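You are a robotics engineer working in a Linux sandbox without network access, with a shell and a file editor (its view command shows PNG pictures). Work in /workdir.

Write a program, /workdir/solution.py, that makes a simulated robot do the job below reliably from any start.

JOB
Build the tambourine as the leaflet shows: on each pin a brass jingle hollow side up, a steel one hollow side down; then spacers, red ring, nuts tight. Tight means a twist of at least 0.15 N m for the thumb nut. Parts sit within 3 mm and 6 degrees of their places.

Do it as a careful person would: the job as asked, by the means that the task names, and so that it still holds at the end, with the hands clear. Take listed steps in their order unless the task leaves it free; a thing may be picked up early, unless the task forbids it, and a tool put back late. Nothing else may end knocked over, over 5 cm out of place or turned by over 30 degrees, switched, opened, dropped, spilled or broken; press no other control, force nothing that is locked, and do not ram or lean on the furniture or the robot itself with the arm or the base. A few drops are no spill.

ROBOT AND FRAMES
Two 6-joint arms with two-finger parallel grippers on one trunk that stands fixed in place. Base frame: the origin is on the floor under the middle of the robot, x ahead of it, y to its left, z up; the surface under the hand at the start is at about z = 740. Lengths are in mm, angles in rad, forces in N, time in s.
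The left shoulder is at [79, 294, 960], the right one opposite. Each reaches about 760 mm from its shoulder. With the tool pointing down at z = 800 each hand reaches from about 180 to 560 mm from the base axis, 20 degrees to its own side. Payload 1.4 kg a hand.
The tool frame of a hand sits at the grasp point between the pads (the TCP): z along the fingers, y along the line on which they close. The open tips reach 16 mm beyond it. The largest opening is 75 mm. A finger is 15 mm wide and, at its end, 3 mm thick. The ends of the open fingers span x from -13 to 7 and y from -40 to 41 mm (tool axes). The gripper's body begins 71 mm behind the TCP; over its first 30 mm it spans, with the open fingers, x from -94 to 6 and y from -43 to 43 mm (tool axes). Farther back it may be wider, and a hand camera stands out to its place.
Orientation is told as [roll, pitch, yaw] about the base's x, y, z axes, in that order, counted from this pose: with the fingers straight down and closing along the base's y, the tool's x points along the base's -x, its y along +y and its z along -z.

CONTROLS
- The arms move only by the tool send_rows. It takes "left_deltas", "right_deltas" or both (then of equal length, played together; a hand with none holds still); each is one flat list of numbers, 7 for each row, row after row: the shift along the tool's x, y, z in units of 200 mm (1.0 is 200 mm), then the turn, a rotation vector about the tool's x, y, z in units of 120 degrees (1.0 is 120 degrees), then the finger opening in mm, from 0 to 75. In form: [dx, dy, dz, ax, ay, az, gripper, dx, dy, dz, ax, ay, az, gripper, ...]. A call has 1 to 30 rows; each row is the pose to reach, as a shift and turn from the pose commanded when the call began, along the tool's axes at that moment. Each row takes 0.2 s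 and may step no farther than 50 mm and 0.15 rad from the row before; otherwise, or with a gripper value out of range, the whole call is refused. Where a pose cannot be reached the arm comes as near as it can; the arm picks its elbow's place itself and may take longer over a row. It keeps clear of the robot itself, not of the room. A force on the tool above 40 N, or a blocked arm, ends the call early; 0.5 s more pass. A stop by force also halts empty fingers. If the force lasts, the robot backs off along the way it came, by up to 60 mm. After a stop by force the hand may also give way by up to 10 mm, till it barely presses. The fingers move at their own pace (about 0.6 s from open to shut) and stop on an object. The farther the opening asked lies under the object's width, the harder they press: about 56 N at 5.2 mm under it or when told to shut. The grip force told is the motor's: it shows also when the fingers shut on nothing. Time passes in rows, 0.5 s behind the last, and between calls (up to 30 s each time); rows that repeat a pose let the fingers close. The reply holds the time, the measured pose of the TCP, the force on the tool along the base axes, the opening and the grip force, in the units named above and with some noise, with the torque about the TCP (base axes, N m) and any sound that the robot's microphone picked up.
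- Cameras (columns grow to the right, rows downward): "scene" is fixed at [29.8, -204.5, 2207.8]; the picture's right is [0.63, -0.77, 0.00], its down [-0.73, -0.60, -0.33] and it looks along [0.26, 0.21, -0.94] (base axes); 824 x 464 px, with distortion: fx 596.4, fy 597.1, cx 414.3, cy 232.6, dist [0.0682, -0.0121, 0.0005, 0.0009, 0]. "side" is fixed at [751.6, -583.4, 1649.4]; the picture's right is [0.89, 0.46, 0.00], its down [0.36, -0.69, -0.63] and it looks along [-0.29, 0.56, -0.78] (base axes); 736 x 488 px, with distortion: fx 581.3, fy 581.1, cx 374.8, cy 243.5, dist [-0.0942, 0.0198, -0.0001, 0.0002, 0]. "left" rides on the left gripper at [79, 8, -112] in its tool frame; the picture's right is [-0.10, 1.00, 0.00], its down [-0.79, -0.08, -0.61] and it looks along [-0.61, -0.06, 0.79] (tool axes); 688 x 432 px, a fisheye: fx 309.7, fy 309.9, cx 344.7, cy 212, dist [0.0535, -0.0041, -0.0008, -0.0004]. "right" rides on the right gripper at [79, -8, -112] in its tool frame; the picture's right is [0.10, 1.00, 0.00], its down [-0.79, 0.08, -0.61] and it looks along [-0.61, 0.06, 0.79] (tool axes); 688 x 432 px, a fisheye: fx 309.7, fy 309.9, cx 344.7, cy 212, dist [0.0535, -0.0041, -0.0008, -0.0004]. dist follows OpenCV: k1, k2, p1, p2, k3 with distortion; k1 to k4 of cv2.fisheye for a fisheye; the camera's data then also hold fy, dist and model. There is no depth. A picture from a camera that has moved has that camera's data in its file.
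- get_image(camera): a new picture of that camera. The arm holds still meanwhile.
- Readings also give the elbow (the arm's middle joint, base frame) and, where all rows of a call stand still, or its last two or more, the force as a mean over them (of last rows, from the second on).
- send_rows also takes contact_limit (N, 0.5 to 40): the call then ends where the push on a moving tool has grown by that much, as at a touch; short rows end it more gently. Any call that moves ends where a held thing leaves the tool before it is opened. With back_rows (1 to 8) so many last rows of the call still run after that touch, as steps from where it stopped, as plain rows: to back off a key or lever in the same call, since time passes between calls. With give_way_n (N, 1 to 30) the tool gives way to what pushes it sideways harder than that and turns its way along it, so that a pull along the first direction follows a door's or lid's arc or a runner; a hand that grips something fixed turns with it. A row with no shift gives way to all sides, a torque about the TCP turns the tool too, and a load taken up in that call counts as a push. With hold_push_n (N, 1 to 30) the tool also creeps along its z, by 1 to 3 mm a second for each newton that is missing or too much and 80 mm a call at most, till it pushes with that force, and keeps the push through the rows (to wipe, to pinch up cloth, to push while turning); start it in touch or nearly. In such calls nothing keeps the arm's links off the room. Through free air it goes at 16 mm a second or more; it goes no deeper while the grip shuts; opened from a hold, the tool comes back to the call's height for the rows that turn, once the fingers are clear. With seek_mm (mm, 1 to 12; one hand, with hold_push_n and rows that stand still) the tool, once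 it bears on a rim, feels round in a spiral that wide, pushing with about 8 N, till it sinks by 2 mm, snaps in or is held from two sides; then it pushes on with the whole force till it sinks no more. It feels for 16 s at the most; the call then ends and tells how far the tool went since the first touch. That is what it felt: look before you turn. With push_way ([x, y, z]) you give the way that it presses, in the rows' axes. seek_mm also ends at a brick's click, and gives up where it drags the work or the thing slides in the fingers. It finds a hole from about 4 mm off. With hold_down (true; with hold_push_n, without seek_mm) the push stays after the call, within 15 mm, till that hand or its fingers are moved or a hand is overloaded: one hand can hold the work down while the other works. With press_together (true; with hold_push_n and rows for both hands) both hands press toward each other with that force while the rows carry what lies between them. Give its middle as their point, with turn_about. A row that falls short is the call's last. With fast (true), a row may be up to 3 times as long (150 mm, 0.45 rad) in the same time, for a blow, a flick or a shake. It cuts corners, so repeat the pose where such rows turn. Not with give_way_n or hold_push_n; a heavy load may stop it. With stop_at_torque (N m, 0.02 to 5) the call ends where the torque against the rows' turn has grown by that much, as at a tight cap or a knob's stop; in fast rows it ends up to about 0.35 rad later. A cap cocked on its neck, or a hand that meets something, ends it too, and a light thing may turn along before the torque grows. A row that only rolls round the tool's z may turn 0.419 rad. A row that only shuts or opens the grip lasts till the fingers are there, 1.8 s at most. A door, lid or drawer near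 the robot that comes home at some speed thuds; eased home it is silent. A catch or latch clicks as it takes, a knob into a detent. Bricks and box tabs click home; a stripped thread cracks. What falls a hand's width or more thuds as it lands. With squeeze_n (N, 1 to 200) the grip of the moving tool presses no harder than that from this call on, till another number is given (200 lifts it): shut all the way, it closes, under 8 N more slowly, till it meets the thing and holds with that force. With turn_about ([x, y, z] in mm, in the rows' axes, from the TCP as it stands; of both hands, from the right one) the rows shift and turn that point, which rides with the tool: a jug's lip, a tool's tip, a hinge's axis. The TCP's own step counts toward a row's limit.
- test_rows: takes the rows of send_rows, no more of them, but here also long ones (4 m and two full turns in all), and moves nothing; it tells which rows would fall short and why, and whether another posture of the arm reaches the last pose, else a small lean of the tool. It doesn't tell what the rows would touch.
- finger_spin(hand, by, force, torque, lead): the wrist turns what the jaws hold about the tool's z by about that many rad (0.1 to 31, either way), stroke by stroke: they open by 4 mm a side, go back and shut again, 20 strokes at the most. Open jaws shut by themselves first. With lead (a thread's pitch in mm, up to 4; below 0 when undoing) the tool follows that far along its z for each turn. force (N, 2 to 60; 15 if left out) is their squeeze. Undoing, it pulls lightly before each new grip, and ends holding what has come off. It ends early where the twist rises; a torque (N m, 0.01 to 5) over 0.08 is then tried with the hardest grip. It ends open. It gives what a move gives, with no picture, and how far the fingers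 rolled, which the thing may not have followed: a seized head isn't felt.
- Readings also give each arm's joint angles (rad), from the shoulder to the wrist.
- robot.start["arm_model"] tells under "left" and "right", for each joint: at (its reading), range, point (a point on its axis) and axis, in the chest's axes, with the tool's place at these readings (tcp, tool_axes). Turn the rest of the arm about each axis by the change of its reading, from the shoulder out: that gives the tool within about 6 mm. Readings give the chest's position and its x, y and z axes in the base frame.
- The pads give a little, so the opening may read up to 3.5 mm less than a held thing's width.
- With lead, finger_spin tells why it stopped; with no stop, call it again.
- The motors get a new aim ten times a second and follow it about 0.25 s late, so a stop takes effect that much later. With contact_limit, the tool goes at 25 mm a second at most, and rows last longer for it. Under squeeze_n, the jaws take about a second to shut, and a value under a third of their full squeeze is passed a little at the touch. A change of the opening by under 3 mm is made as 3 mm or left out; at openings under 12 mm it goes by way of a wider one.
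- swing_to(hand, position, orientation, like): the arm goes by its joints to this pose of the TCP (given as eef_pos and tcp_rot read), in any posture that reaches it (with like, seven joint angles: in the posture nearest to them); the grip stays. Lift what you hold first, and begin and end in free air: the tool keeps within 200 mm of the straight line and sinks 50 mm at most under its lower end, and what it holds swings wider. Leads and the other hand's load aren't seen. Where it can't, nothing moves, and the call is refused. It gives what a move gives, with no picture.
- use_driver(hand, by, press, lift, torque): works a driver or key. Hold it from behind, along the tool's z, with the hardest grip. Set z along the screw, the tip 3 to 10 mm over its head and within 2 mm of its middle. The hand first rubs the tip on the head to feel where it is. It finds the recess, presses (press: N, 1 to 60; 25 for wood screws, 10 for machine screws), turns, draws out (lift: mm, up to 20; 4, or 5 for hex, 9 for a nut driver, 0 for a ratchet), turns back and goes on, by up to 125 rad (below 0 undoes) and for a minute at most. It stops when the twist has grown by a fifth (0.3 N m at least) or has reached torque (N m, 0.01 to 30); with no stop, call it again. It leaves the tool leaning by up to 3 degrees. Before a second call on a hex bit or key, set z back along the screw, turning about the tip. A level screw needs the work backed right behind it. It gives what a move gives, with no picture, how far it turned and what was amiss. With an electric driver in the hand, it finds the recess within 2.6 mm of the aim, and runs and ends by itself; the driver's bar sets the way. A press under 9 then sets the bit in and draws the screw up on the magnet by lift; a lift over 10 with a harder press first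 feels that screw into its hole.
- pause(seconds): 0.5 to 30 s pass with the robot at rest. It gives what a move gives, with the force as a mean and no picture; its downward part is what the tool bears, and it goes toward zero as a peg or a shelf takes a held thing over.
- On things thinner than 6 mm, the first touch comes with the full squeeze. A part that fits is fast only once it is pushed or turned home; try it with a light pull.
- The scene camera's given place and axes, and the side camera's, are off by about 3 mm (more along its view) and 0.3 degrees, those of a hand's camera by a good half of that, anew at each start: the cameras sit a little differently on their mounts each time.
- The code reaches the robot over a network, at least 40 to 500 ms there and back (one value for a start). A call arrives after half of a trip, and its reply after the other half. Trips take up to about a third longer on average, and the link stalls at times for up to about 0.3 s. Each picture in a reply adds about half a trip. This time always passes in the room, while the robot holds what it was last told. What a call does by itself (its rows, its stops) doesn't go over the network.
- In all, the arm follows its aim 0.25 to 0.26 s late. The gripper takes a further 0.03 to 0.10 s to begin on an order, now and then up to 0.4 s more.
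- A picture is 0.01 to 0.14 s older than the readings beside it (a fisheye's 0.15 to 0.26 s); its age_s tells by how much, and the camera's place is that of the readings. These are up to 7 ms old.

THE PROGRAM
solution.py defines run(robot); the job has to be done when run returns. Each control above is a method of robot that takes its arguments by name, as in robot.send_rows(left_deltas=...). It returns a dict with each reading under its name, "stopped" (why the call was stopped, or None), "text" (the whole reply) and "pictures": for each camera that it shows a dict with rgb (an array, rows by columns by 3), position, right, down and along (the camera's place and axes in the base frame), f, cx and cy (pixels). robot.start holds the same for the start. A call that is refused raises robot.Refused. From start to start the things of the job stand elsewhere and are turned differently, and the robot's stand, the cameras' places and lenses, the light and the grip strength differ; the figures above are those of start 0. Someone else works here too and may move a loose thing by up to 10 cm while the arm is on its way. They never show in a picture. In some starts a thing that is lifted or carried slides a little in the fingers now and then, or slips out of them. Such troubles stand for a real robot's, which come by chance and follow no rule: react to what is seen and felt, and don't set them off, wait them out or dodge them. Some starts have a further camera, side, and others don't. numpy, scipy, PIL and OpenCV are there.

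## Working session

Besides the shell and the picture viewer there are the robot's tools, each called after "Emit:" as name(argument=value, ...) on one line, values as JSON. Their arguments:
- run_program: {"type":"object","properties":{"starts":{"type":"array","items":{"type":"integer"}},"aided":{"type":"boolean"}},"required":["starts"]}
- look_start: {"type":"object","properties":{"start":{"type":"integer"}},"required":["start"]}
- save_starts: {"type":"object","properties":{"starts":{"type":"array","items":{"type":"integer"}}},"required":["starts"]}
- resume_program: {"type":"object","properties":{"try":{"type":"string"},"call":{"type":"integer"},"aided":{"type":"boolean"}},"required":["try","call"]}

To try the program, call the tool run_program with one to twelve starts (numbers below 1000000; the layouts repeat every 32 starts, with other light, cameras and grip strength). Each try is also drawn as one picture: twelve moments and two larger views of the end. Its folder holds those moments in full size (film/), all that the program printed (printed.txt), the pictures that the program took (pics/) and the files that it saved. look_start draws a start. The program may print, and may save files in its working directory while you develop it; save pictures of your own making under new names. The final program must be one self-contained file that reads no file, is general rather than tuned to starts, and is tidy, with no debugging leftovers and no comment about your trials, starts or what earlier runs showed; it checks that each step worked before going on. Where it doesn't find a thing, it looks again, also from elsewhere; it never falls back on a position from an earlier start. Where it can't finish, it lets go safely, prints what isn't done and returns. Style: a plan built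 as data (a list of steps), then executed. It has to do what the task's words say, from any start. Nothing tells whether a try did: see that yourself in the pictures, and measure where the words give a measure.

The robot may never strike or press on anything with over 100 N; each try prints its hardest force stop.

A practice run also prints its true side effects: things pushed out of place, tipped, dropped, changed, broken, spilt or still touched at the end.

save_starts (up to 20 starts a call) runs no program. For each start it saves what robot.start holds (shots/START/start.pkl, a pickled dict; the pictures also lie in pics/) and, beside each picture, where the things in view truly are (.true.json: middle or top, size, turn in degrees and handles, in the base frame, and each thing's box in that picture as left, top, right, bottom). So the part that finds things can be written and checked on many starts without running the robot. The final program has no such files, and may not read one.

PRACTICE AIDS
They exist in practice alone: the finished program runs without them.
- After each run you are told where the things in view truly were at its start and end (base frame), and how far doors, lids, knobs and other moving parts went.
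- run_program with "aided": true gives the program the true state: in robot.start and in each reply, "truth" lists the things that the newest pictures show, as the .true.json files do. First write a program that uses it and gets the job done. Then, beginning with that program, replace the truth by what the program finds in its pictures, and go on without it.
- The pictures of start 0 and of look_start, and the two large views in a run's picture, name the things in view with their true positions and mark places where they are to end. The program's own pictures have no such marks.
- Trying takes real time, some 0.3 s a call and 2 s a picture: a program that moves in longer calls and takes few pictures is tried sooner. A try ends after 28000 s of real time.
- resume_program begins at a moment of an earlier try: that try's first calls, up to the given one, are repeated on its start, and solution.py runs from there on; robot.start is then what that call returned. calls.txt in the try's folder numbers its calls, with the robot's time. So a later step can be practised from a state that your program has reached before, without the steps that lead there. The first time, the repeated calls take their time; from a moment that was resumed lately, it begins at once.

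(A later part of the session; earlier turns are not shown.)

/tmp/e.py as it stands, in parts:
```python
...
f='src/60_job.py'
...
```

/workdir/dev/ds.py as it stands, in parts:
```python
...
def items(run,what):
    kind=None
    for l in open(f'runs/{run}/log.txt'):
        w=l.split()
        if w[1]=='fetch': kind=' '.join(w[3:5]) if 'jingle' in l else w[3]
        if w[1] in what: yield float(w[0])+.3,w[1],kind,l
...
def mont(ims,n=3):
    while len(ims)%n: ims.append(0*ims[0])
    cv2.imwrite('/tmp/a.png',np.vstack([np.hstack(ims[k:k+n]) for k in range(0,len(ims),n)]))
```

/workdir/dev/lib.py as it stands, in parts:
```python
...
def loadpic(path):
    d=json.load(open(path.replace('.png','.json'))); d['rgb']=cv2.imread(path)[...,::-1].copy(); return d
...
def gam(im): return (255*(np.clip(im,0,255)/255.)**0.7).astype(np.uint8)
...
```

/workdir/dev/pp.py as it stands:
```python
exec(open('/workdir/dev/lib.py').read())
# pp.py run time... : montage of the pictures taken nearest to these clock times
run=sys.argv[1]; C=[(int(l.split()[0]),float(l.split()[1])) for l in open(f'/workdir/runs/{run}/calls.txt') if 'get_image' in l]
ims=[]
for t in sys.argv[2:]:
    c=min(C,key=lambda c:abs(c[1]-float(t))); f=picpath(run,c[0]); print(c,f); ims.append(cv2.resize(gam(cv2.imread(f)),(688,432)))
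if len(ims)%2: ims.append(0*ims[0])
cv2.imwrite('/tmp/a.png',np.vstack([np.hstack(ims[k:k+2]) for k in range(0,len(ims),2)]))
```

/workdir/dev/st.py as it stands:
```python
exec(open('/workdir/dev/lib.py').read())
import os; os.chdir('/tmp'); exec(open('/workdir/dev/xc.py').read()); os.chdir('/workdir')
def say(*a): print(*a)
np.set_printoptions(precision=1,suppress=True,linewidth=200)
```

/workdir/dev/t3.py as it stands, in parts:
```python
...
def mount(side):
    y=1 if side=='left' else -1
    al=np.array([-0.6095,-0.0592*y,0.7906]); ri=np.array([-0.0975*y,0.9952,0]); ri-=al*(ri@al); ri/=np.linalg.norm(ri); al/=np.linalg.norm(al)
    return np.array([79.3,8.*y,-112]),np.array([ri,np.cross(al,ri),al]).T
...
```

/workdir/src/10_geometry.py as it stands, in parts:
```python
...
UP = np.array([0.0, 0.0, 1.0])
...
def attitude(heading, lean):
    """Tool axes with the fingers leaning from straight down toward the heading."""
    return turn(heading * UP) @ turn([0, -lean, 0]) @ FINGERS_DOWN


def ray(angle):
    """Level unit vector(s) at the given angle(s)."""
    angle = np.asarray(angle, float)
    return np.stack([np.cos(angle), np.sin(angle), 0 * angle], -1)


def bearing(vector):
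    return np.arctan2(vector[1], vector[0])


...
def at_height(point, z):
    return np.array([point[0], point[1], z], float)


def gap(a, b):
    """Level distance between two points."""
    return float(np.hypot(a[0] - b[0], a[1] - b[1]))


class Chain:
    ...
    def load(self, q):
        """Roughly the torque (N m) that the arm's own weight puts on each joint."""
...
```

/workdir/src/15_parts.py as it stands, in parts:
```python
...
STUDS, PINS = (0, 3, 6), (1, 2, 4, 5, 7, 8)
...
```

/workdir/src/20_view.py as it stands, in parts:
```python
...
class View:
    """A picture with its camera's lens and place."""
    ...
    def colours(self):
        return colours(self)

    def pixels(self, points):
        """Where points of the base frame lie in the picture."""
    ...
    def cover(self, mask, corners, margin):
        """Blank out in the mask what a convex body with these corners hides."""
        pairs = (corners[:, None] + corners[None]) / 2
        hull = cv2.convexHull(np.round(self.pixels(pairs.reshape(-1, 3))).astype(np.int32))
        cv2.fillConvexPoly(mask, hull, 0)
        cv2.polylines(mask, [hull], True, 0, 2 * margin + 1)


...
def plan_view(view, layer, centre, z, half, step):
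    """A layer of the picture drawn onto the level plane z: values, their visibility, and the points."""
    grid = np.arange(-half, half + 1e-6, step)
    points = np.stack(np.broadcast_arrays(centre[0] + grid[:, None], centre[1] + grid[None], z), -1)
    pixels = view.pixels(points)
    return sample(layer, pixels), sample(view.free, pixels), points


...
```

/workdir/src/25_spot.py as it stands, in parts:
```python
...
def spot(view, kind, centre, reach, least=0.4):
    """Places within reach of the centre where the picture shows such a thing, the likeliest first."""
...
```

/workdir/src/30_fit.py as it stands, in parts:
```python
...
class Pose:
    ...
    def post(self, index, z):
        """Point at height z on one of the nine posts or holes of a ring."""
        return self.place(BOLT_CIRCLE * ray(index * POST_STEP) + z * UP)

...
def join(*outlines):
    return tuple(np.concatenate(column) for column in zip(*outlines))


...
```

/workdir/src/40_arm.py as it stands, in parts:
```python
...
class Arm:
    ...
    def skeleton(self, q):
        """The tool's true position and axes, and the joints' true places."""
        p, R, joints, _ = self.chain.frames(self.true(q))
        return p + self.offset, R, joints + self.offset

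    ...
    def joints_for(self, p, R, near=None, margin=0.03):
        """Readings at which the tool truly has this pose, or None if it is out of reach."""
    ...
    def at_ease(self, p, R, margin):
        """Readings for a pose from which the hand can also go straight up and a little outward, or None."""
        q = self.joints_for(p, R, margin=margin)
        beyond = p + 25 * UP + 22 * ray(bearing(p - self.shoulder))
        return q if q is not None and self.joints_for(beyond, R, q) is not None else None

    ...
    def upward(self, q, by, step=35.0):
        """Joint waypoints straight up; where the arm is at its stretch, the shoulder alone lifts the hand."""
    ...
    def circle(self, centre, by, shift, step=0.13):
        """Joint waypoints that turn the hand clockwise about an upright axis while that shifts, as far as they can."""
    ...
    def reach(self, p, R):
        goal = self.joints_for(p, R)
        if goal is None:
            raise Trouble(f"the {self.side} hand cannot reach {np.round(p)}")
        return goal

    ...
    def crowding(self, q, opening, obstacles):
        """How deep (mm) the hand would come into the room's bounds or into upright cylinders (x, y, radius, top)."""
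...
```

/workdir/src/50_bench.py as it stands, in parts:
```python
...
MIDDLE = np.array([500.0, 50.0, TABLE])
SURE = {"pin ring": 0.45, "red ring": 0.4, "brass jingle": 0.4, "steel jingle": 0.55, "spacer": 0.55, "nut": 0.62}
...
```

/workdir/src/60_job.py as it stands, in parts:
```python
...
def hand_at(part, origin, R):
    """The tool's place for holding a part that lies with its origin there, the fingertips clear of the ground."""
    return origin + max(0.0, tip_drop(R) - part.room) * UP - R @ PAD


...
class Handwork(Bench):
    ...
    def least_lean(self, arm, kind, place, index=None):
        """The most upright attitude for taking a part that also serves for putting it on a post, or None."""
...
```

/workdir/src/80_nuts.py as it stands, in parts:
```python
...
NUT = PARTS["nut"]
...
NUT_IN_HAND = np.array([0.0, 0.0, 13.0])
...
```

```bash
cd /workdir; python dev/pp.py 031_start103 1757 1789 1808 1887; grep -n "" runs/031_start103/calls.txt | sed -n '886,906p' | cut -d: -f2 | tr '\n' ';'; sed -n '1,40p' runs/031_start103/log.txt | grep -v "approach\|misfits\|holes" | cut -c1-220; ls runs/031_start103/film | head -20
```

```text
(872, 1757.4) /workdir/runs/031_start103/pics/932_left.png
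(897, 1789.0) /workdir/runs/031_start103/pics/957_left.png
(905, 1808.0) /workdir/runs/031_start103/pics/966_left.png
(937, 1887.0) /workdir/runs/031_start103/pics/998_left.png
886 1773.8 s send_rows;887 1774.6 s send_rows;888 1775.8 s send_rows;889 1776.7 s send_rows;890 1777.8 s send_rows;891 1778.8 s send_rows;892 1780.2 s send_rows;893 1781.0 s send_rows;894 1781.9 s send_rows;895 1782.8 s swing_to;896 1789.0 s send_rows;897 1789.0 s get_image;898 1792.8 s send_rows;899 1792.9 s get_image;900 1797.6 s send_rows;901 1797.7 s get_image;902 1800.1 s send_rows;903 1801.3 s send_rows;904 1807.9 s send_rows;905 1808.0 s get_image;906 1813.0 s send_rows;0 STEP find the pin ring 0 call 0
7 overview {'pin ring': [[510.0, 121.0]], 'red ring': [[670.0, 427.0]], 'brass jingle': [[420.0, -328.0], [497.0, -317.0], [409.0, -251.0], [487.0, -239.0], [399.0, -173.0], [477.0, -161.0]], 'steel jingle': [[561.0, -23
18   sight pin ring 0.89 187 2.8 [516.3 104.4 749.9] [-2.1 -3.1] 0.9
23   sight pin ring 0.85 179 3.4 [511.4 117.6 739.3] [ 0.  -0.3] 2.0
32   sight pin ring 0.95 150 3.0 [509.7 115.3 742.6] [-0.5 -0.2] 1.2
40   sight pin ring 0.86 187 2.5 [511.6 117.4 739.3] [0.1 0.1] 1.4
40 studied left [510.8 117.  740. ] 1.5146480212877493 [-0.7 -8.2 -0.7 71.2 16.8  6.9] [16.3 -3.3 -2.6]
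40 SAVED 1 call 15
40 STEP move the pin ring within reach of both hands 0 call 15
44 home [340.  12. 740.] 33.12157620169878
48   fetch left nut [430. 116.] lean 0.0 0.23 21 [-4.5  1.9 -4.7] None
52 TROUBLE the nut is not where it was seen
52 STEP move the pin ring within reach of both hands 1 call 21
58 overview {'pin ring': [[510.0, 121.0]], 'red ring': [[670.0, 427.0]], 'brass jingle': [[420.0, -328.0], [497.0, -317.0], [409.0, -251.0], [487.0, -239.0], [399.0, -173.0], [477.0, -161.0]], 'steel jingle': [[561.0, -2
66 home [344.  20. 740.] 1.0
70   lift pin ring 0.85 158 [ 1.  -1.3  0.4] lean 0.0
75   closed 21.4
87 SAVED 2 call 37
87 STEP calibrate the left arm on the pin ring 0 call 37
92   sight pin ring 0.97 189 2.0 [343.1  14.  742.8] [0.1 0.9] 8.5
98   sight pin ring 0.89 190 2.5 [341.6  13.9 740.5] [-0.4  0.1] 9.0
109   sight pin ring 0.96 181 2.7 [343.1  13.  741.8] [0. 0.] 9.4
116   sight pin ring 0.89 190 3.0 [343.3  14.  741.5] [-0.4  0.1] 9.3
00_0s.png
01_53s.png
02_151s.png
03_244s.png
04_479s.png
05_700s.png
06_963s.png
07_1181s.png
08_1619s.png
09_1911s.png
10_2008s.png
11_2034s.png
```

View /tmp/a.png

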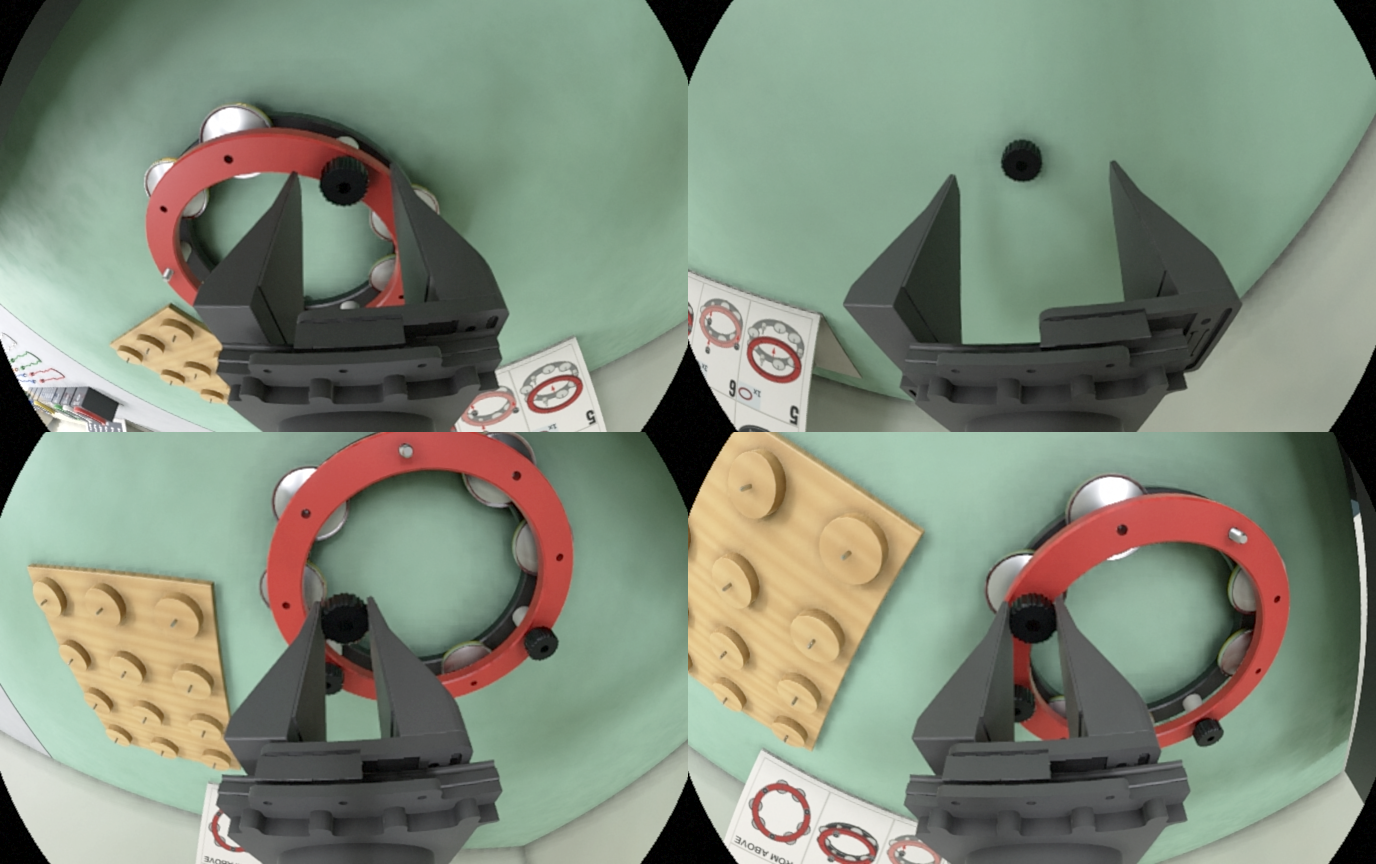

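```bash
cd /workdir; awk '/STEP screw/{p=1} p' runs/031_start4/log.txt | grep -v "approach\|nudge" | cut -c1-150 | head -40; awk '/STEP screw/{p=1} p' runs/031_start101/log.txt | grep -v "nudge" | cut -c1-330 | head -14
```

```text
921 STEP screw a nut tight on stud 0 0 call 408
926   fetch left nut [366. 285.] lean 0.0 0.98 90 [ 1.6 -0.5 -2.9] None
930   around 0.93 86 [ 0.  -0.3 -0.1] [-3.8  1.4 -1.6]
935   around 0.98 90 [-0.1  0.9  0.6] [ 0.9 -3.1 -0.5]
940   around 0.92 85 [ 0.3 -1.1 -0.3] [1.3 1.  0.9]
944   closed 22.1 [ 0.3 -1.1 11.9]
952     held 1.4 35 [ 0.2  0.2 11.8] [-2.5 -1.3]
952     ring 0.95 217 5 [-1.6 -1.1 -0.4] [-0.   0.1  0.1]
952    hover [51.6 -8.2  7.1] [ 7.7 -2.4 22.9]
960    dip 9 [ 0.2  0.2 -4. ] [-2.   2.2  3.6]
960     ring 0.92 191 3 [-0.2 -0.1 -0.6] [-0.1  0.2 -0. ]
960    contact [ 0.4  0.2 -3.6] 1.0 36 [ 0.  -0.1  0.1] depth 0.0
964    stroke 9 [0. 0. 0.] [-1.3  0.8  0. ] [13. 11.  2.]
972     ring 0.94 194 3 [ 0.2  4.2 -0.9] [-0.1  0.1  1.7]
972    nut 0.99 91 [ 0.6 -0.2 52.7] [-6.3  0.9 14.4] [335.1  32.3 739.1] yaw 15.5
977     ring 0.94 187 3 [-0.1  0.2 -1.2] [-0.   0.1 -0.1]
977    nut 0.99 91 [ 0.5 -0.2 52.8] [ 0.1  0.6 12.6] [335.   32.5 738.8] yaw 15.4
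983    stroke 9 [ 0. -4.  0.] [-0.2  0.8  0.3] [19. 16.  7.]
995     ring 0.93 218 4 [ 3.9 -0.4  0.2] [-0.2  0.   0.2]
995    nut 0.98 90 [ 0.1  0.2 53.8] [-1.5  4.1 10.5] [338.9  32.1 740.2] yaw 15.6
1000     ring 0.93 220 4 [ 0.6 -0.6  0.3] [-0.2 -0.  -0.1]
1000    nut 0.96 88 [ 0.1  0.2 53.8] [-0.8  0.3 11.9] [339.4  31.5 740.3] yaw 15.4
1006    stroke 11 [-2.2 -3.3  0. ] [1.6 0.1 0.6] [-16. -11.   3.]
1020     ring 0.95 194 3 [-1.2  3.8 -0.7] [0. 0. 0.]
1020    nut 0.17 16 [ 0.1 -0.1 51.1] [-3.2  1.5 16.4] [338.2  35.2 739.3] yaw 15.4
1020    nut 0.17 16 [ 0.  -0.  48.3] [-3.3  1.6 19.1] [338.2  35.2 739.3] yaw 15.4
1020    nut 0.18 17 [ 0.2 -0.1 50.5] [-3.3  1.4 17. ] [338.2  35.2 739.3] yaw 15.4
1020    nut 0.18 17 [ 0.1 -0.1 51.1] [-3.2  1.5 16.4] [338.2  35.2 739.3] yaw 15.4
1020 TROUBLE no nut shows on stud 0
1020 STEP screw a nut tight on stud 0 1 call 451
1025 overview {'red ring': [[345.0, 38.0]], 'nut': [[514.0, 436.0], [458.0, 445.0]]}
1033   fetch left nut [452. 454.] lean 0.0 0.99 91 [ 0.6  0.1 -0.8] None
1037   around 0.98 90 [-1.6  1.2  0.1] [ 1.2 -0.4 -0.3]
1040   closed 22.5 [-0.1  0.8 10.7]
1048     held 0.98 21 [-0.2  0.2 10.6] [-2.  -1.7]
1048     ring 0.95 215 4 [ 0.2  0.1 -0.4] [ 0.   0.  -0.1]
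1048    hover [44.5 -4.1 10.3] [ 6.3 -2.4 19.7]
1058    dip 9 [ 0.9 -3.7 12. ] [-1.7  1.8  7.7]
1058     ring 0.94 209 4 [-1.5 -0.   0.1] [ 0.1  0.  -0.1]
1058    contact [ 1.8 -4.9 11.5] 0.5 18 [ 0.1 -0.2 -0. ] depth 0.0
901 STEP screw a nut tight on stud 0 0 call 427
909   fetch left nut [252. 588.] lean 0.0 0.0 0 [0. 0. 0.] None
913 ADRIFT left stopped in row 18 (left hand): the arm was blocked; the commanded pose is now the measured one "ool's z of: [0.873, -3.316]\nthe left forearm leant on something, up to 28 N\nchest position: [-0.0, -0.2, 960.0]\nchest axes: [[1.0, 0.0, 0.0001], [0.0, 1.0, 0.0003], [-0.0001, -0.0003, 1.0]]\nstops so far: 1\nstopped
913 TROUBLE the left hand stopped: stopped in row 18 (left hand): the arm was blocked; the commanded pose is now the measured one
913 STEP screw a nut tight on stud 0 1 call 431
916 overview {'nut': [[534.0, 486.0], [514.0, 394.0], [321.0, 179.0], [257.0, 471.0], [256.0, -556.0]]}
923 TROUBLE the nut is not where it was seen
923 STEP screw a nut tight on stud 0 2 call 437
927 overview {'nut': [[534.0, 486.0], [514.0, 394.0], [321.0, 179.0], [256.0, 469.0]]}
933 TROUBLE the nut is not where it was seen
933 STEP screw a nut tight on stud 0 3 call 443
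937 overview {'nut': [[534.0, 486.0], [514.0, 394.0], [321.0, 178.0], [257.0, 471.0], [256.0, -557.0]]}
943 TROUBLE the nut is not where it was seen
943 STEP screw a nut tight on stud 0 4 call 449
```

```bash
cd /workdir; python dev/pp.py 031_start4 977 1020 1048 1025; cp /tmp/a.png /tmp/b.png; python dev/pp.py 031_start101 909 916 923 927
```

```text
(433, 977.0) /workdir/runs/031_start4/pics/485_left.png
(451, 1019.8) /workdir/runs/031_start4/pics/504_left.png
(463, 1048.2) /workdir/runs/031_start4/pics/516_left.png
(454, 1025.6) /workdir/runs/031_start4/pics/507_side.png
(430, 908.8) /workdir/runs/031_start101/pics/481_left.png
(434, 916.4) /workdir/runs/031_start101/pics/485_side.png
(437, 922.8) /workdir/runs/031_start101/pics/488_left.png
(440, 926.7) /workdir/runs/031_start101/pics/491_side.png
```

View /tmp/b.png

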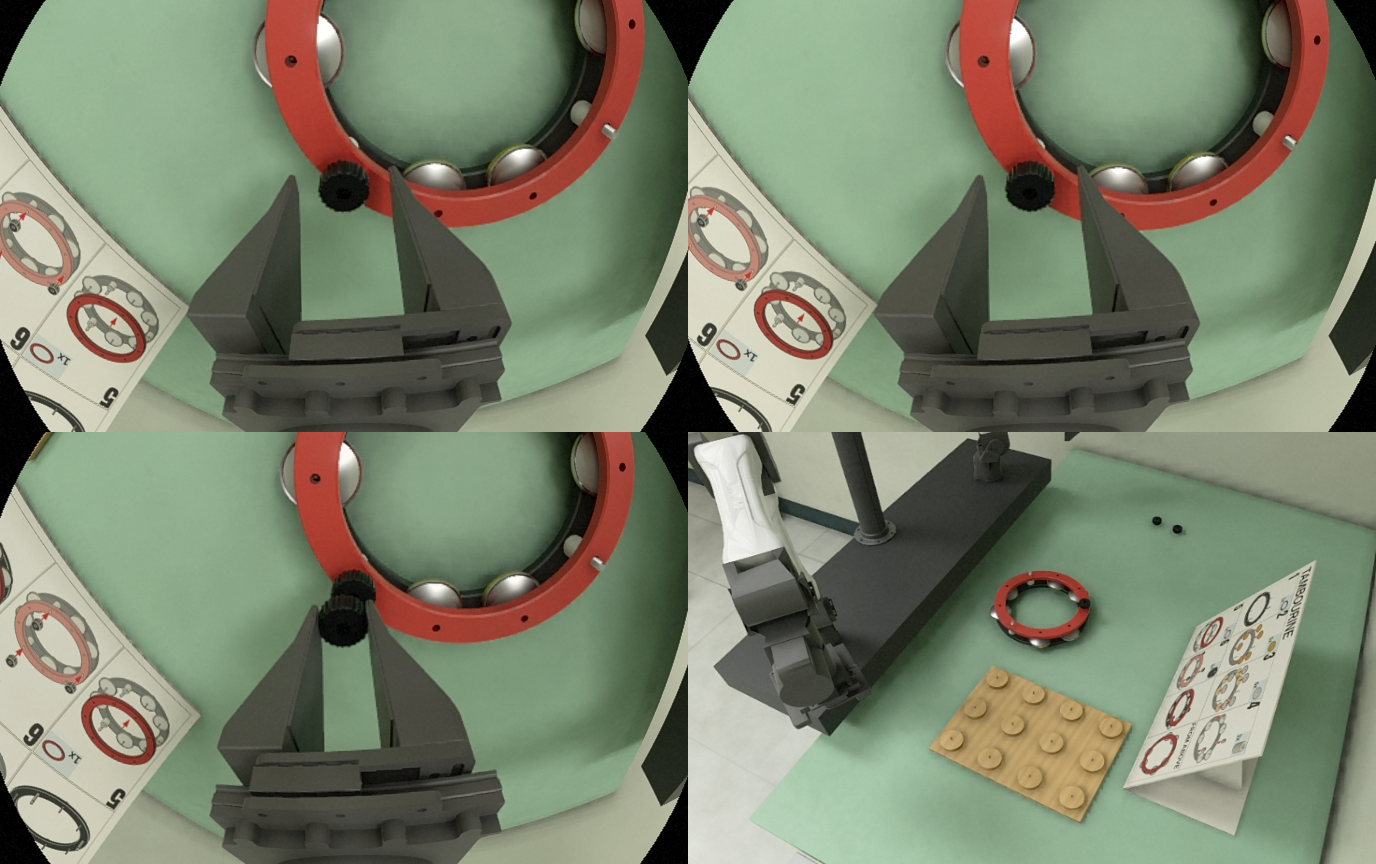

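View /tmp/a.png

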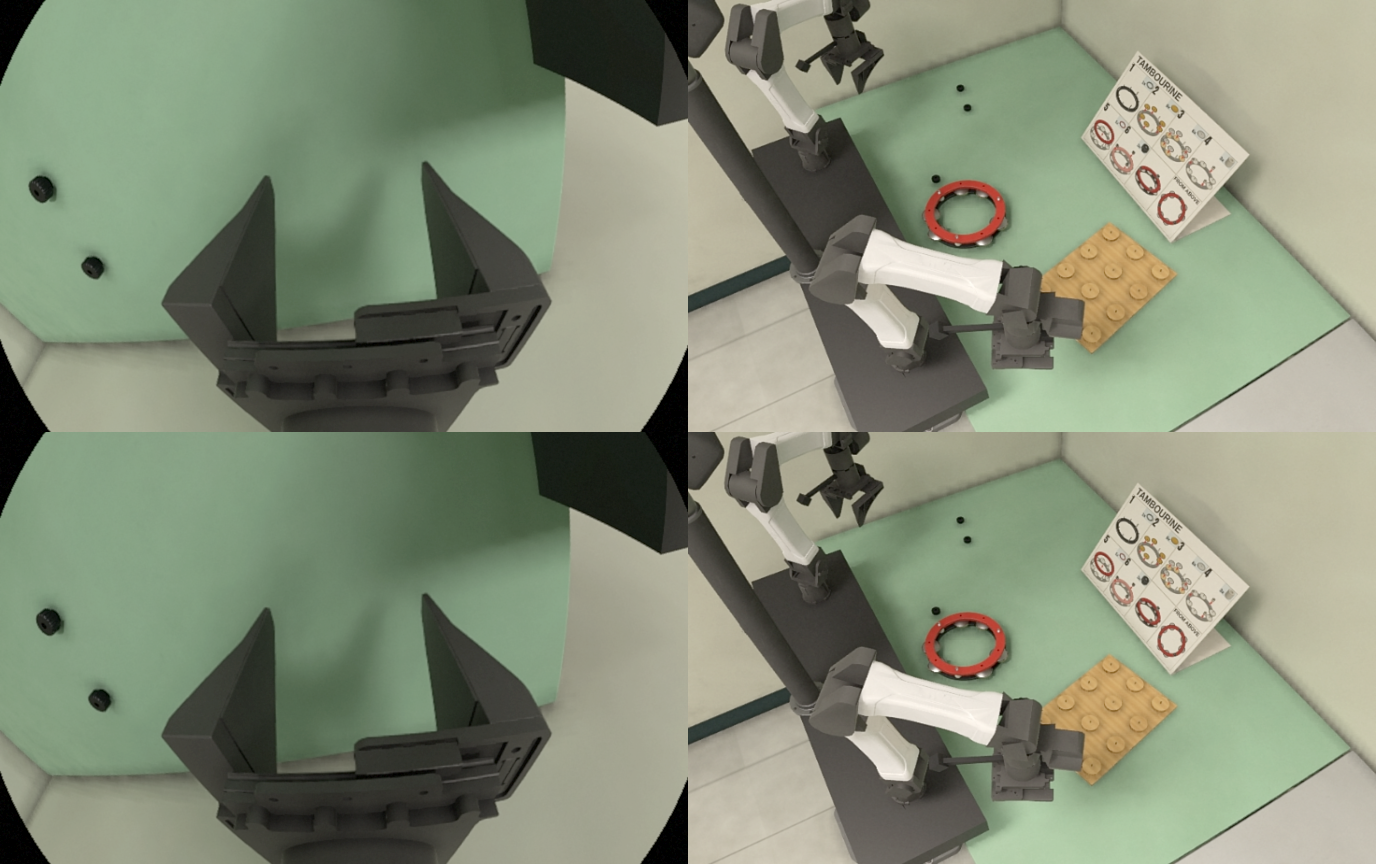

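```bash
cd /workdir
cat > dev/h4.py <<'E'
exec(open('/workdir/dev/st.py').read())
for run in ('031_start4','031_start101','031_start103'):
    J=load(None,f'runs/{run}/state_20.pkl'); print(run,J.ring.t,np.degrees(J.ring.yaw).round(),J.left.zero*1000,J.right.zero*1000)
    for arm in (J.left,J.right):
      for i in STUDS:
        c=J.ring.post(i,53); f=bearing(c-arm.shoulder); s=''
        for h in f+np.arange(2.2,-2.21,-0.1):
            R=attitude(h,0); p=c-R@NUT_IN_HAND
            q=arm.at_ease(p-12*ray(f),R,.1); q0=arm.joints_for(p,R,margin=-.19)
            if q is not None: s+='#' if arm.crowding(q,44,[])<3 else 'c'
            elif q0 is None: s+='.'
            else:
                m=np.minimum(q0-arm.chain.range[:,0],arm.chain.range[:,1]-q0); s+=str(m.argmin()) if m.min()<.1 else 'e'
        print(arm.side[0],i,round(gap(c,arm.shoulder)),s)
print(J.left.chain.range.T)
J=load(None,'runs/031_start101/state_20.pkl')
E
python dev/h4.py
```

```text
031_start4 [336.7  29.4 740. ] 14.0 [  -0.8   -8.2  -10.5 -136.9   -3.8   63.4] [ -2.4  -5.  -11.8  -5.8  -1.4 -17.1]
l 0 439 5###############eeeeeeeeeeeee#############555
l 3 300 #####cccccccccccccccccccc########ccccccccc555
l 6 435 5#########################################555
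r 0 503 55#######eee3...................3eee#######55
r 3 448 55cccccccccccc##########cccccccccccccccccc#55
r 6 352 55#########################################55
031_start101 [334.8  32.8 740. ] -9.0 [-1.1 -6.2 -0.3 -9.3 -9.4 27. ] [ -1.   -1.7  -3.9 -24.8  34.  -17.1]
l 0 457 55#########################################55
l 3 306 5######################################cccc55
l 6 401 55##ccccccccccccccccc###########ccccccccccc55
r 0 482 55###########eeeeee3333333eeeeee###########55
r 3 480 55#cccccc#####eeeeeeee3eeeeeeee############55
r 6 345 55cccccccccc##########cccccccccccccccccc###55
031_start103 [342.5  13.4 740. ] 9.0 [ 0.2 -6.2  1.  65.4 20.3 11.3] [ -1.   -8.3  -2.2  87.2 -23.   -0.5]
l 0 458 55#########################################55
l 3 316 55#####cccccccccccccccc############ccccccccc5
l 6 446 55#########################################55
r 0 493 55##############eeeeeeeeeeeee##############55
r 3 444 5ccccccccccc##############cccccccccccccc###55
r 6 342 5##########################################55
[[-2.6 -1.5  0.  -1.5  0.  -2.1]
 [ 3.   2.1  3.1  1.5  3.1  2.1]]
```

```bash
cd /workdir; cat > dev/h5.py <<'E'
exec(open('/workdir/dev/st.py').read())
import os
out=[]
for d in sorted(glob.glob('shots/*'),key=lambda d:int(d.split('/')[1])):
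    s=pickle.load(open(d+'/start.pkl','rb')); r=[]
    for cam in ('scene','side'):
        if cam not in s['pictures']: continue
        v=View(s['pictures'][cam]); m,f,P=plan_view(v,v.colours['mat'],np.array([400,300]),740,700,4.)
        ys=[]
        for x in range(300,700,40):
            i=np.abs(P[:,0,0]-x).argmin(); j=np.where((m[i]>.5)&(f[i]>.9))[0]
            if len(j) and j.max()+3<m.shape[1] and f[i,j.max()+3]>.9: ys.append(P[i,j.max(),1])
        if len(ys)>2: r.append((round(ys[0]),round(ys[-1])))
    out.append(f"{d.split('/')[1]}:{r[:1]}")
print(' '.join(out))
J=load(None,'runs/031_start101/state_20.pkl'); a=J.left
R=J.least_lean(a,'nut',np.array([252,588,740.])); 
for pl in ([257,471,740.],[252,588,740.]):
    R=J.least_lean(a,'nut',np.array(pl)); q=a.upward(a.reach(hand_at(NUT,at_height(pl,749.5),R),R),35)[-1]; print(np.degrees(bearing(-R[:,0])),q,a.skeleton(q)[2][2:].ravel())
v=View(loadpic('runs/031_start101/pics/481_left.png')); m,f,P=plan_view(v,v.colours['mat'],np.array([300,600]),740,200,4.)
for x in (200,300,400,480):
    i=np.abs(P[:,0,0]-x).argmin(); j=np.where((m[i]>.5)&(f[i]>.9))[0]; print(x,P[i,j.max(),1])
print(J.loose)
E
python dev/h5.py; grep "^909\|^913" runs/031_start101/log.txt | cut -c1-900 | tail -3 | head -2
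```

```text
0:[(740, 740)] 1:[(432, 640)] 2:[(788, 788)] 3:[(684, 684)] 4:[(684, 684)] 5:[(480, 636)] 6:[(740, 740)] 7:[(696, 696)] 8:[(688, 692)] 9:[(360, 688)] 10:[(796, 796)] 11:[(636, 636)] 12:[(636, 640)] 13:[(840, 840)] 14:[(732, 732)] 15:[(684, 688)] 16:[(792, 792)] 17:[(684, 684)] 18:[(740, 744)] 19:[(744, 744)] 20:[(736, 736)] 21:[(620, 640)] 22:[(464, 580)] 23:[(636, 632)] 24:[(688, 688)] 25:[(736, 736)] 26:[(792, 796)] 27:[(744, 744)] 28:[(784, 788)] 29:[(836, 836)] 30:[(684, 684)] 31:[(684, 684)]
75.35051363922565 [-0.8  0.4  2.2  0.6  1.6  0.5] [ 139.1  379.5 1207.   267.9  512.6 1035.7  295.4  541.   961.8  267.9  512.6  926.4]
-12.431227710453438 [-0.9  0.6  1.9  0.7  1.6 -1.1] [ 163.4  421.7 1183.8  294.   578.7 1035.7  319.3  609.1  961.8  294.   578.7  926.4]
200 640.0
300 628.0
400 512.0
480 560.0
{'pin ring': [], 'red ring': [], 'brass jingle': [], 'steel jingle': [], 'spacer': [], 'nut': [array([ 309.1, -438.9,  740. ]), array([533.7, 486.2, 740. ]), array([513.9, 393.9, 740. ]), array([252.4, 587.5, 740. ]), array([256.6, 472.9, 740. ]), array([319.6, 185.7, 740. ])]}
913 ADRIFT left stopped in row 18 (left hand): the arm was blocked; the commanded pose is now the measured one "ool's z of: [0.873, -3.316]\nthe left forearm leant on something, up to 28 N\nchest position: [-0.0, -0.2, 960.0]\nchest axes: [[1.0, 0.0, 0.0001], [0.0, 1.0, 0.0003], [-0.0001, -0.0003, 1.0]]\nstops so far: 1\nstopped in row 18 (left hand): the arm was blocked; the commanded pose is now the measured one"
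913 TROUBLE the left hand stopped: stopped in row 18 (left hand): the arm was blocked; the commanded pose is now the measured one
```

```bash
cd /workdir; cat > dev/h6.py <<'E'
exec(open('/workdir/dev/st.py').read())
J=load(None,'runs/031_start101/state_20.pkl'); ims=[]
for f in ('485_side','486_scene'):
    view=View(loadpic(f'runs/031_start101/pics/{f}.png'))
    for arm in (J.left,J.right):
        side=np.sign(arm.shoulder[1]); q=arm.reach(np.array([210,420*side,960]),attitude(.5*side,0))
        p, R, joints = arm.skeleton(q)
        hand = p - 90 * R[:, 2]
        for a, b, size in ((*joints[1:3], 45), (*joints[2:4], 45), (joints[3], hand, 70),(hand, p, 55), (hand, p + R @ arm.mount[0], 30)):
            corners = size * np.array(list(itertools.product((1, -1), repeat=3)))
            view.cover(view.free, np.vstack([a + corners, b + corners]), 1)
    im=np.ascontiguousarray(gam(view.image[...,::-1])); im[view.free<.5,2]=255
    for pl,s in spot(view,'nut',MIDDLE,750,.5): cv2.circle(im,tuple(view.pixels(pl+11*UP).astype(int).tolist()),9,(255,0,0),1); print(f,pl,s)
    ims.append(cv2.resize(im,(780,480)))
mont(ims,2) if 0 else cv2.imwrite('/tmp/a.png',np.hstack(ims))
ys=[]
for d in sorted(glob.glob('shots/*'),key=lambda d:int(d.split('/')[1])):
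    s=pickle.load(open(d+'/start.pkl','rb')); v=View(s['pictures']['scene'])
    ys.append((d.split('/')[1],round(max([p[1] for k in('nut','spacer') for p,_ in spot(v,k,MIDDLE,750,SURE[k]+.1) if p[0]>330]+[0]))))
print(ys)
E
python dev/h6.py
```

```text
485_side [508.  402.3 740. ] 0.9792067
485_side [528.1 494.5 740. ] 0.9736228
485_side [315.1 189.6 740. ] 0.95249325
486_scene [533.8 486.3 740. ] 0.95946115
486_scene [513.9 393.9 740. ] 0.95376754
486_scene [321.3 178.6 740. ] 0.91453874
486_scene [259.5 470.9 740. ] 0.772413
486_scene [ 258.5 -555.3  740. ] 0.699432
[('0', 615), ('1', 485), ('2', 541), ('3', 524), ('4', 445), ('5', 301), ('6', 522), ('7', 457), ('8', 518), ('9', 272), ('10', 502), ('11', 310), ('12', 314), ('13', 681), ('14', 311), ('15', 508), ('16', 465), ('17', 329), ('18', 561), ('19', 374), ('20', 597), ('21', 392), ('22', 393), ('23', 435), ('24', 421), ('25', 459), ('26', 592), ('27', 561), ('28', 572), ('29', 635), ('30', 560), ('31', 439)]
```

View /tmp/a.png

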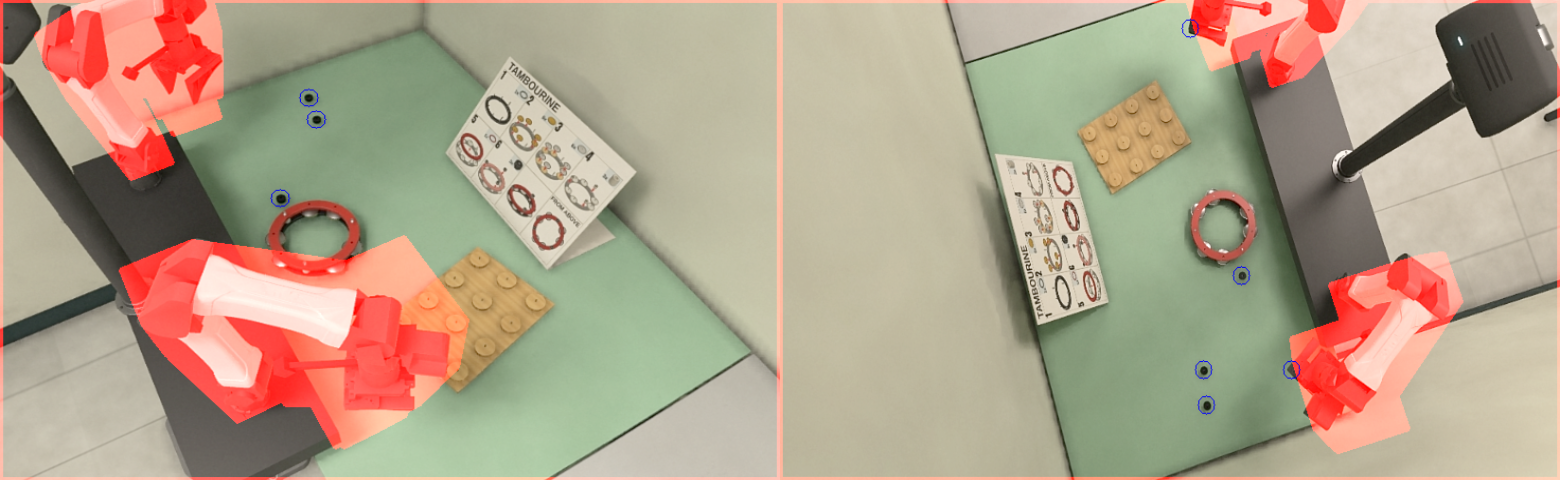

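```bash
cd /workdir; awk '/STEP put a steel jingle on pin 8 0/{p=1} p' runs/031_start8/log.txt | grep "STEP\|contact\|TRUTH\|held\|fetch\|closed\|hover\|  ring" | cut -c1-110 | head -36; echo; awk '/STEP put a steel jingle on pin 1 0/{p=1} p' runs/031_start103/log.txt | grep "STEP\|contact\|TRUTH\|held\|fetch\|closed\|hover" | cut -c1-110 | head -24
```

```text
644 STEP put a steel jingle on pin 8 0 call 301
655   fetch right steel jingle [ 675. -307.] lean 0.6 0.92 110 [11.5  0.1 -4.7] [-5.4  2.4 -6.8]
677   closed 42.9 [ 1.1 -0.1 13.8]
687     held 1.36 66 [ 0.9  0.8 13.5] [-3.9 -2.2]
687     ring 0.8 64 7 [ 1.4  0.  -3. ] [-0.1 -0.1 -0.6]
687     TRUTH steel jingle [ 1.7  0.6 -1.6] 69
687    hover [ 53.3  23.1 -18. ] [ 4.7  7.7 24.9]
696     ring 0.84 38 6 [ 6.4 -3.8 -1.3] [-0.1 -0.   1.6]
696    contact [ 4.4  7.8 -9.7] 0.72 50 [ 0.1  0.1 -0.1] depth 2.5
698     held 0.99 40 [ 1.1  0.7 13.6] [-5.1 -1.6]
698     ring 0.8 41 7 [-1.3  1.2 -0.9] [-0.1 -0.1 -0.4]
698     TRUTH steel jingle [ 4.8  3.4 -2.5] 68
707     ring 0.83 38 6 [ 1.  -1.4 -1.2] [-0.  -0.1 -0.6]
707    contact [ 3.4  1.5 -2.6] 0.58 40 [-0.1  0.1  0.2] depth 2.5
710     held 1.08 47 [ 1.1  0.7 13.6] [-7.  -2.8]
710     ring 0.84 43 8 [-3.5  2.7 -1.8] [-0.1 -0.1 -0.6]
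710     TRUTH steel jingle [ 3.6  2.  -2.3] 67
719     ring 0.79 38 10 [ 1.9 -1.5 -1.9] [-0.1 -0.1  1.2]
719    contact [  1.4   5.7 -11.5] 0.77 53 [-0.2  0.   0.2] depth 0.2
722     held 1.0 42 [ 1.1  0.7 13.6] [-5.1 -1.8]
722     ring 0.94 50 8 [-3.1  2.4 -2. ] [-0.1 -0.1 -1.1]
722     TRUTH steel jingle [ 2.2  1.  -2.4] 68
731     ring 0.66 35 9 [ 4.1 -2.9 -1.4] [-0.1 -0.1  1.2]
731    contact [  2.    6.8 -12. ] 0.72 50 [-0.1  0.   0.2] depth 0.2
734     held 1.02 42 [ 1.1  0.7 13.6] [-4.5 -1.1]
734     ring 0.89 50 8 [-1.9  1.2 -1.4] [-0.1 -0.1 -0.9]
734     TRUTH steel jingle [ 3.3  2.2 -2.3] 68
741     ring 0.64 34 7 [ 3.7 -2.2 -1. ] [-0.1 -0.   0.5]
741    contact [ 4.5  4.7 -2.7] 0.51 35 [-0.1  0.   0.2] depth 0.2
743     held 0.99 41 [ 1.1  0.6 13.6] [-4.9 -2.5]
743     ring 0.77 48 9 [-3.7  2.8 -1.3] [-0.1 -0.1 -0.6]
743     TRUTH steel jingle [ 3.   2.4 -3.3] 68
753     ring 0.75 39 10 [ 0.2 -0.7 -1.9] [-0.1 -0.1  0.6]
753    contact [-0.3  5.2 -9.4] 0.68 47 [-0.   0.1  0.2] depth -2.2
756     held 0.97 39 [ 1.1  0.6 13.6] [-4.1 -1.6]
756     ring 0.91 53 10 [-1.7  1.  -2. ] [-0.1 -0.1 -0.9]

388 STEP put a steel jingle on pin 1 0 call 176
393   fetch right steel jingle [ 571. -232.] lean 0.0 1.0 120 [-0.8 -1.   5.2] [5.2 2.7 3.1]
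415   closed 43.5 [-4.1 -3.3  4.4]
425     held 1.02 40 [-2.9 -0.   5.3] [ 2.3 -1.3]
425     TRUTH steel jingle [-2.4 -0.6 -0.6] 37
425    hover [ 43.3 -18.2   5.1] [ 7.2  3.1 20.2]
432    contact [-0.7 -0.5 -3.7] 0.54 35 [-0.5  0.3  0.5] depth 2.0
434     held 0.86 30 [-3.4 -0.3  4.9] [ 1.  -0.1]
434     TRUTH steel jingle [-1.6 -1.2 -0.5] 36
440    contact [-0.3 -0.8 -3.6] 0.52 33 [ 0.3 -0.1 -0.2] depth 2.0
442     held 0.87 30 [-3.6 -0.2  4.8] [ 1.  -0.1]
442     TRUTH steel jingle [-1.3 -0.8  1.2] 36
447    contact [-0.3 -0.5 -3.2] 0.34 22 [ 0.1  0.  -0.2] depth 2.0
449     held 0.85 29 [-3.6 -0.3  4.8] [1.2 0.1]
449     TRUTH steel jingle [-1.8 -0.9 -0.2] 36
456    contact [-2.2 -0.  -0.4] 0.48 31 [ 0.2  0.  -0.2] depth 2.0
458     held 0.83 28 [-3.5 -0.2  4.8] [2.  1.1]
458     TRUTH steel jingle [-1.1 -1.4  0.5] 36
467    contact [ 0.7 -0.7 -3.5] 0.64 41 [-0.5  0.9 -0. ] depth 1.7
470     held 0.81 29 [-3.5 -0.2  3.8] [  3.2 -12.3]
470     TRUTH steel jingle [-1.3 -0.4  1.6] 37
474     held 0.79 25 [-3.1 -0.4  4.1] [  5.7 -24.5]
474     TRUTH steel jingle [-1.5 -1.4  0. ] 47
474    hover [56.  -2.9 -5.6] [ 6.6  6.9 27.1]
```

```bash
cd /workdir; awk '$1>=393 && $1<=415' runs/031_start103/log.txt | cut -c1-120;  awk '$1>=655 && $1<=677' runs/031_start8/log.txt | cut -c1-120; python - <<'E'
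import glob,re,numpy as np,collections
np.set_printoptions(precision=1,suppress=True,linewidth=200)
A=collections.defaultdict(list); n=collections.Counter()
for f in glob.glob('/workdir/runs/031*/log.txt'):
    k=0
    for l in open(f):
        w=l.split()
        if w[1]=='approach':
            v=[np.array([float(x) for x in s.split()]) for s in re.findall(r'\[([^\]]*)\]',l)]; A[f[18:-8],w[2]].append(np.abs(v[1]).max())
        if w[1]=='around': k+=1
        if w[1]=='closed': n[k]+=1; k=0
for k,v in sorted(A.items()): print(k,len(v),np.percentile(v,[50,75,90,100]))
print(n)
E
```

```text
393   fetch right steel jingle [ 571. -232.] lean 0.0 1.0 120 [-0.8 -1.   5.2] [5.2 2.7 3.1]
398   approach right [ 2.8 11.2 10.5 -4.  12.8  0.8] [-3.7 -1.5 -7.2]
398   around 0.97 106 [ 2.4 -3.7 -1.8] [-6.1  2.2 -5.4]
402   approach right [-0.6  3.5 14.4 -0.3  0.6  1.8] [-4.4 -1.3 -4.8]
402   around 1.0 120 [0.6 0.2 0.6] [-5.  -1.5 -5.5]
407   approach right [ 0.2  6.7 10.2 -1.2  0.6  1.7] [-3.7 -0.7 -5.4]
407   around 1.0 120 [0.3 0.2 0.1] [-4.  -1.  -5.5]
412   approach right [-0.1 10.4  1.5  4.1 -1.3  3.3] [-3.4 -0.5 -5.2]
412   around 1.0 120 [0.8 0.9 0.3] [-4.2 -1.4 -5.5]
415   closed 43.5 [-4.1 -3.3  4.4]
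655   fetch right steel jingle [ 675. -307.] lean 0.6 0.92 110 [11.5  0.1 -4.7] [-5.4  2.4 -6.8]
659   approach right [-0.9 -4.3  4.9 -3.5  2.  -0.2] [ 0.2 -0.9  1.2]
659   around 0.98 117 [ 1.  -0.3 -1.8] [-0.8 -0.6  3. ]
664   approach right [-0.4  3.3  5.7  0.2 -1.6  2.2] [-2.3  0.1 -3.9]
664   around 0.98 118 [ 0.5 -0.6  0.2] [-2.8  0.8 -4.1]
669   approach right [ -0.2  -9.9 -12.4  -2.6  -2.8   0.1] [ 5.8  0.3 10.4]
669   around 0.89 107 [-1.  -0.5 -0.7] [ 6.8  0.8 11.1]
674   approach right [ 1.3 -3.5 -1.2  4.  -2.4  3.9] [0.1 1.3 2.1]
674   around 0.97 116 [0.5 1.3 0.1] [-0.4  0.1  2.1]
677   closed 42.9 [ 1.1 -0.1 13.8]
('start101', 'left') 31 [1.  1.9 2.6 9.1]
('start101', 'right') 36 [1.1 1.9 2.2 5.9]
('start102', 'left') 18 [0.9 2.  2.4 6.4]
('start102', 'right') 16 [0.9 1.5 1.6 1.8]
('start103', 'left') 74 [0.8 1.2 1.9 5.4]
('start103', 'right') 58 [1.4 1.8 3.8 7.2]
('start104', 'left') 13 [0.8 1.7 4.9 6.7]
('start104', 'right') 36 [2.2 2.8 4.  6.4]
('start4', 'left') 45 [ 1.2  2.   3.3 10. ]
('start4', 'right') 38 [1.4 2.  2.8 4.8]
('start8', 'left') 14 [1.8 2.3 4.2 4.7]
('start8', 'right') 49 [ 1.5  2.1  2.8 10.4]
Counter({1: 39, 2: 31, 0: 10, 3: 6, 4: 4, 8: 1})
```

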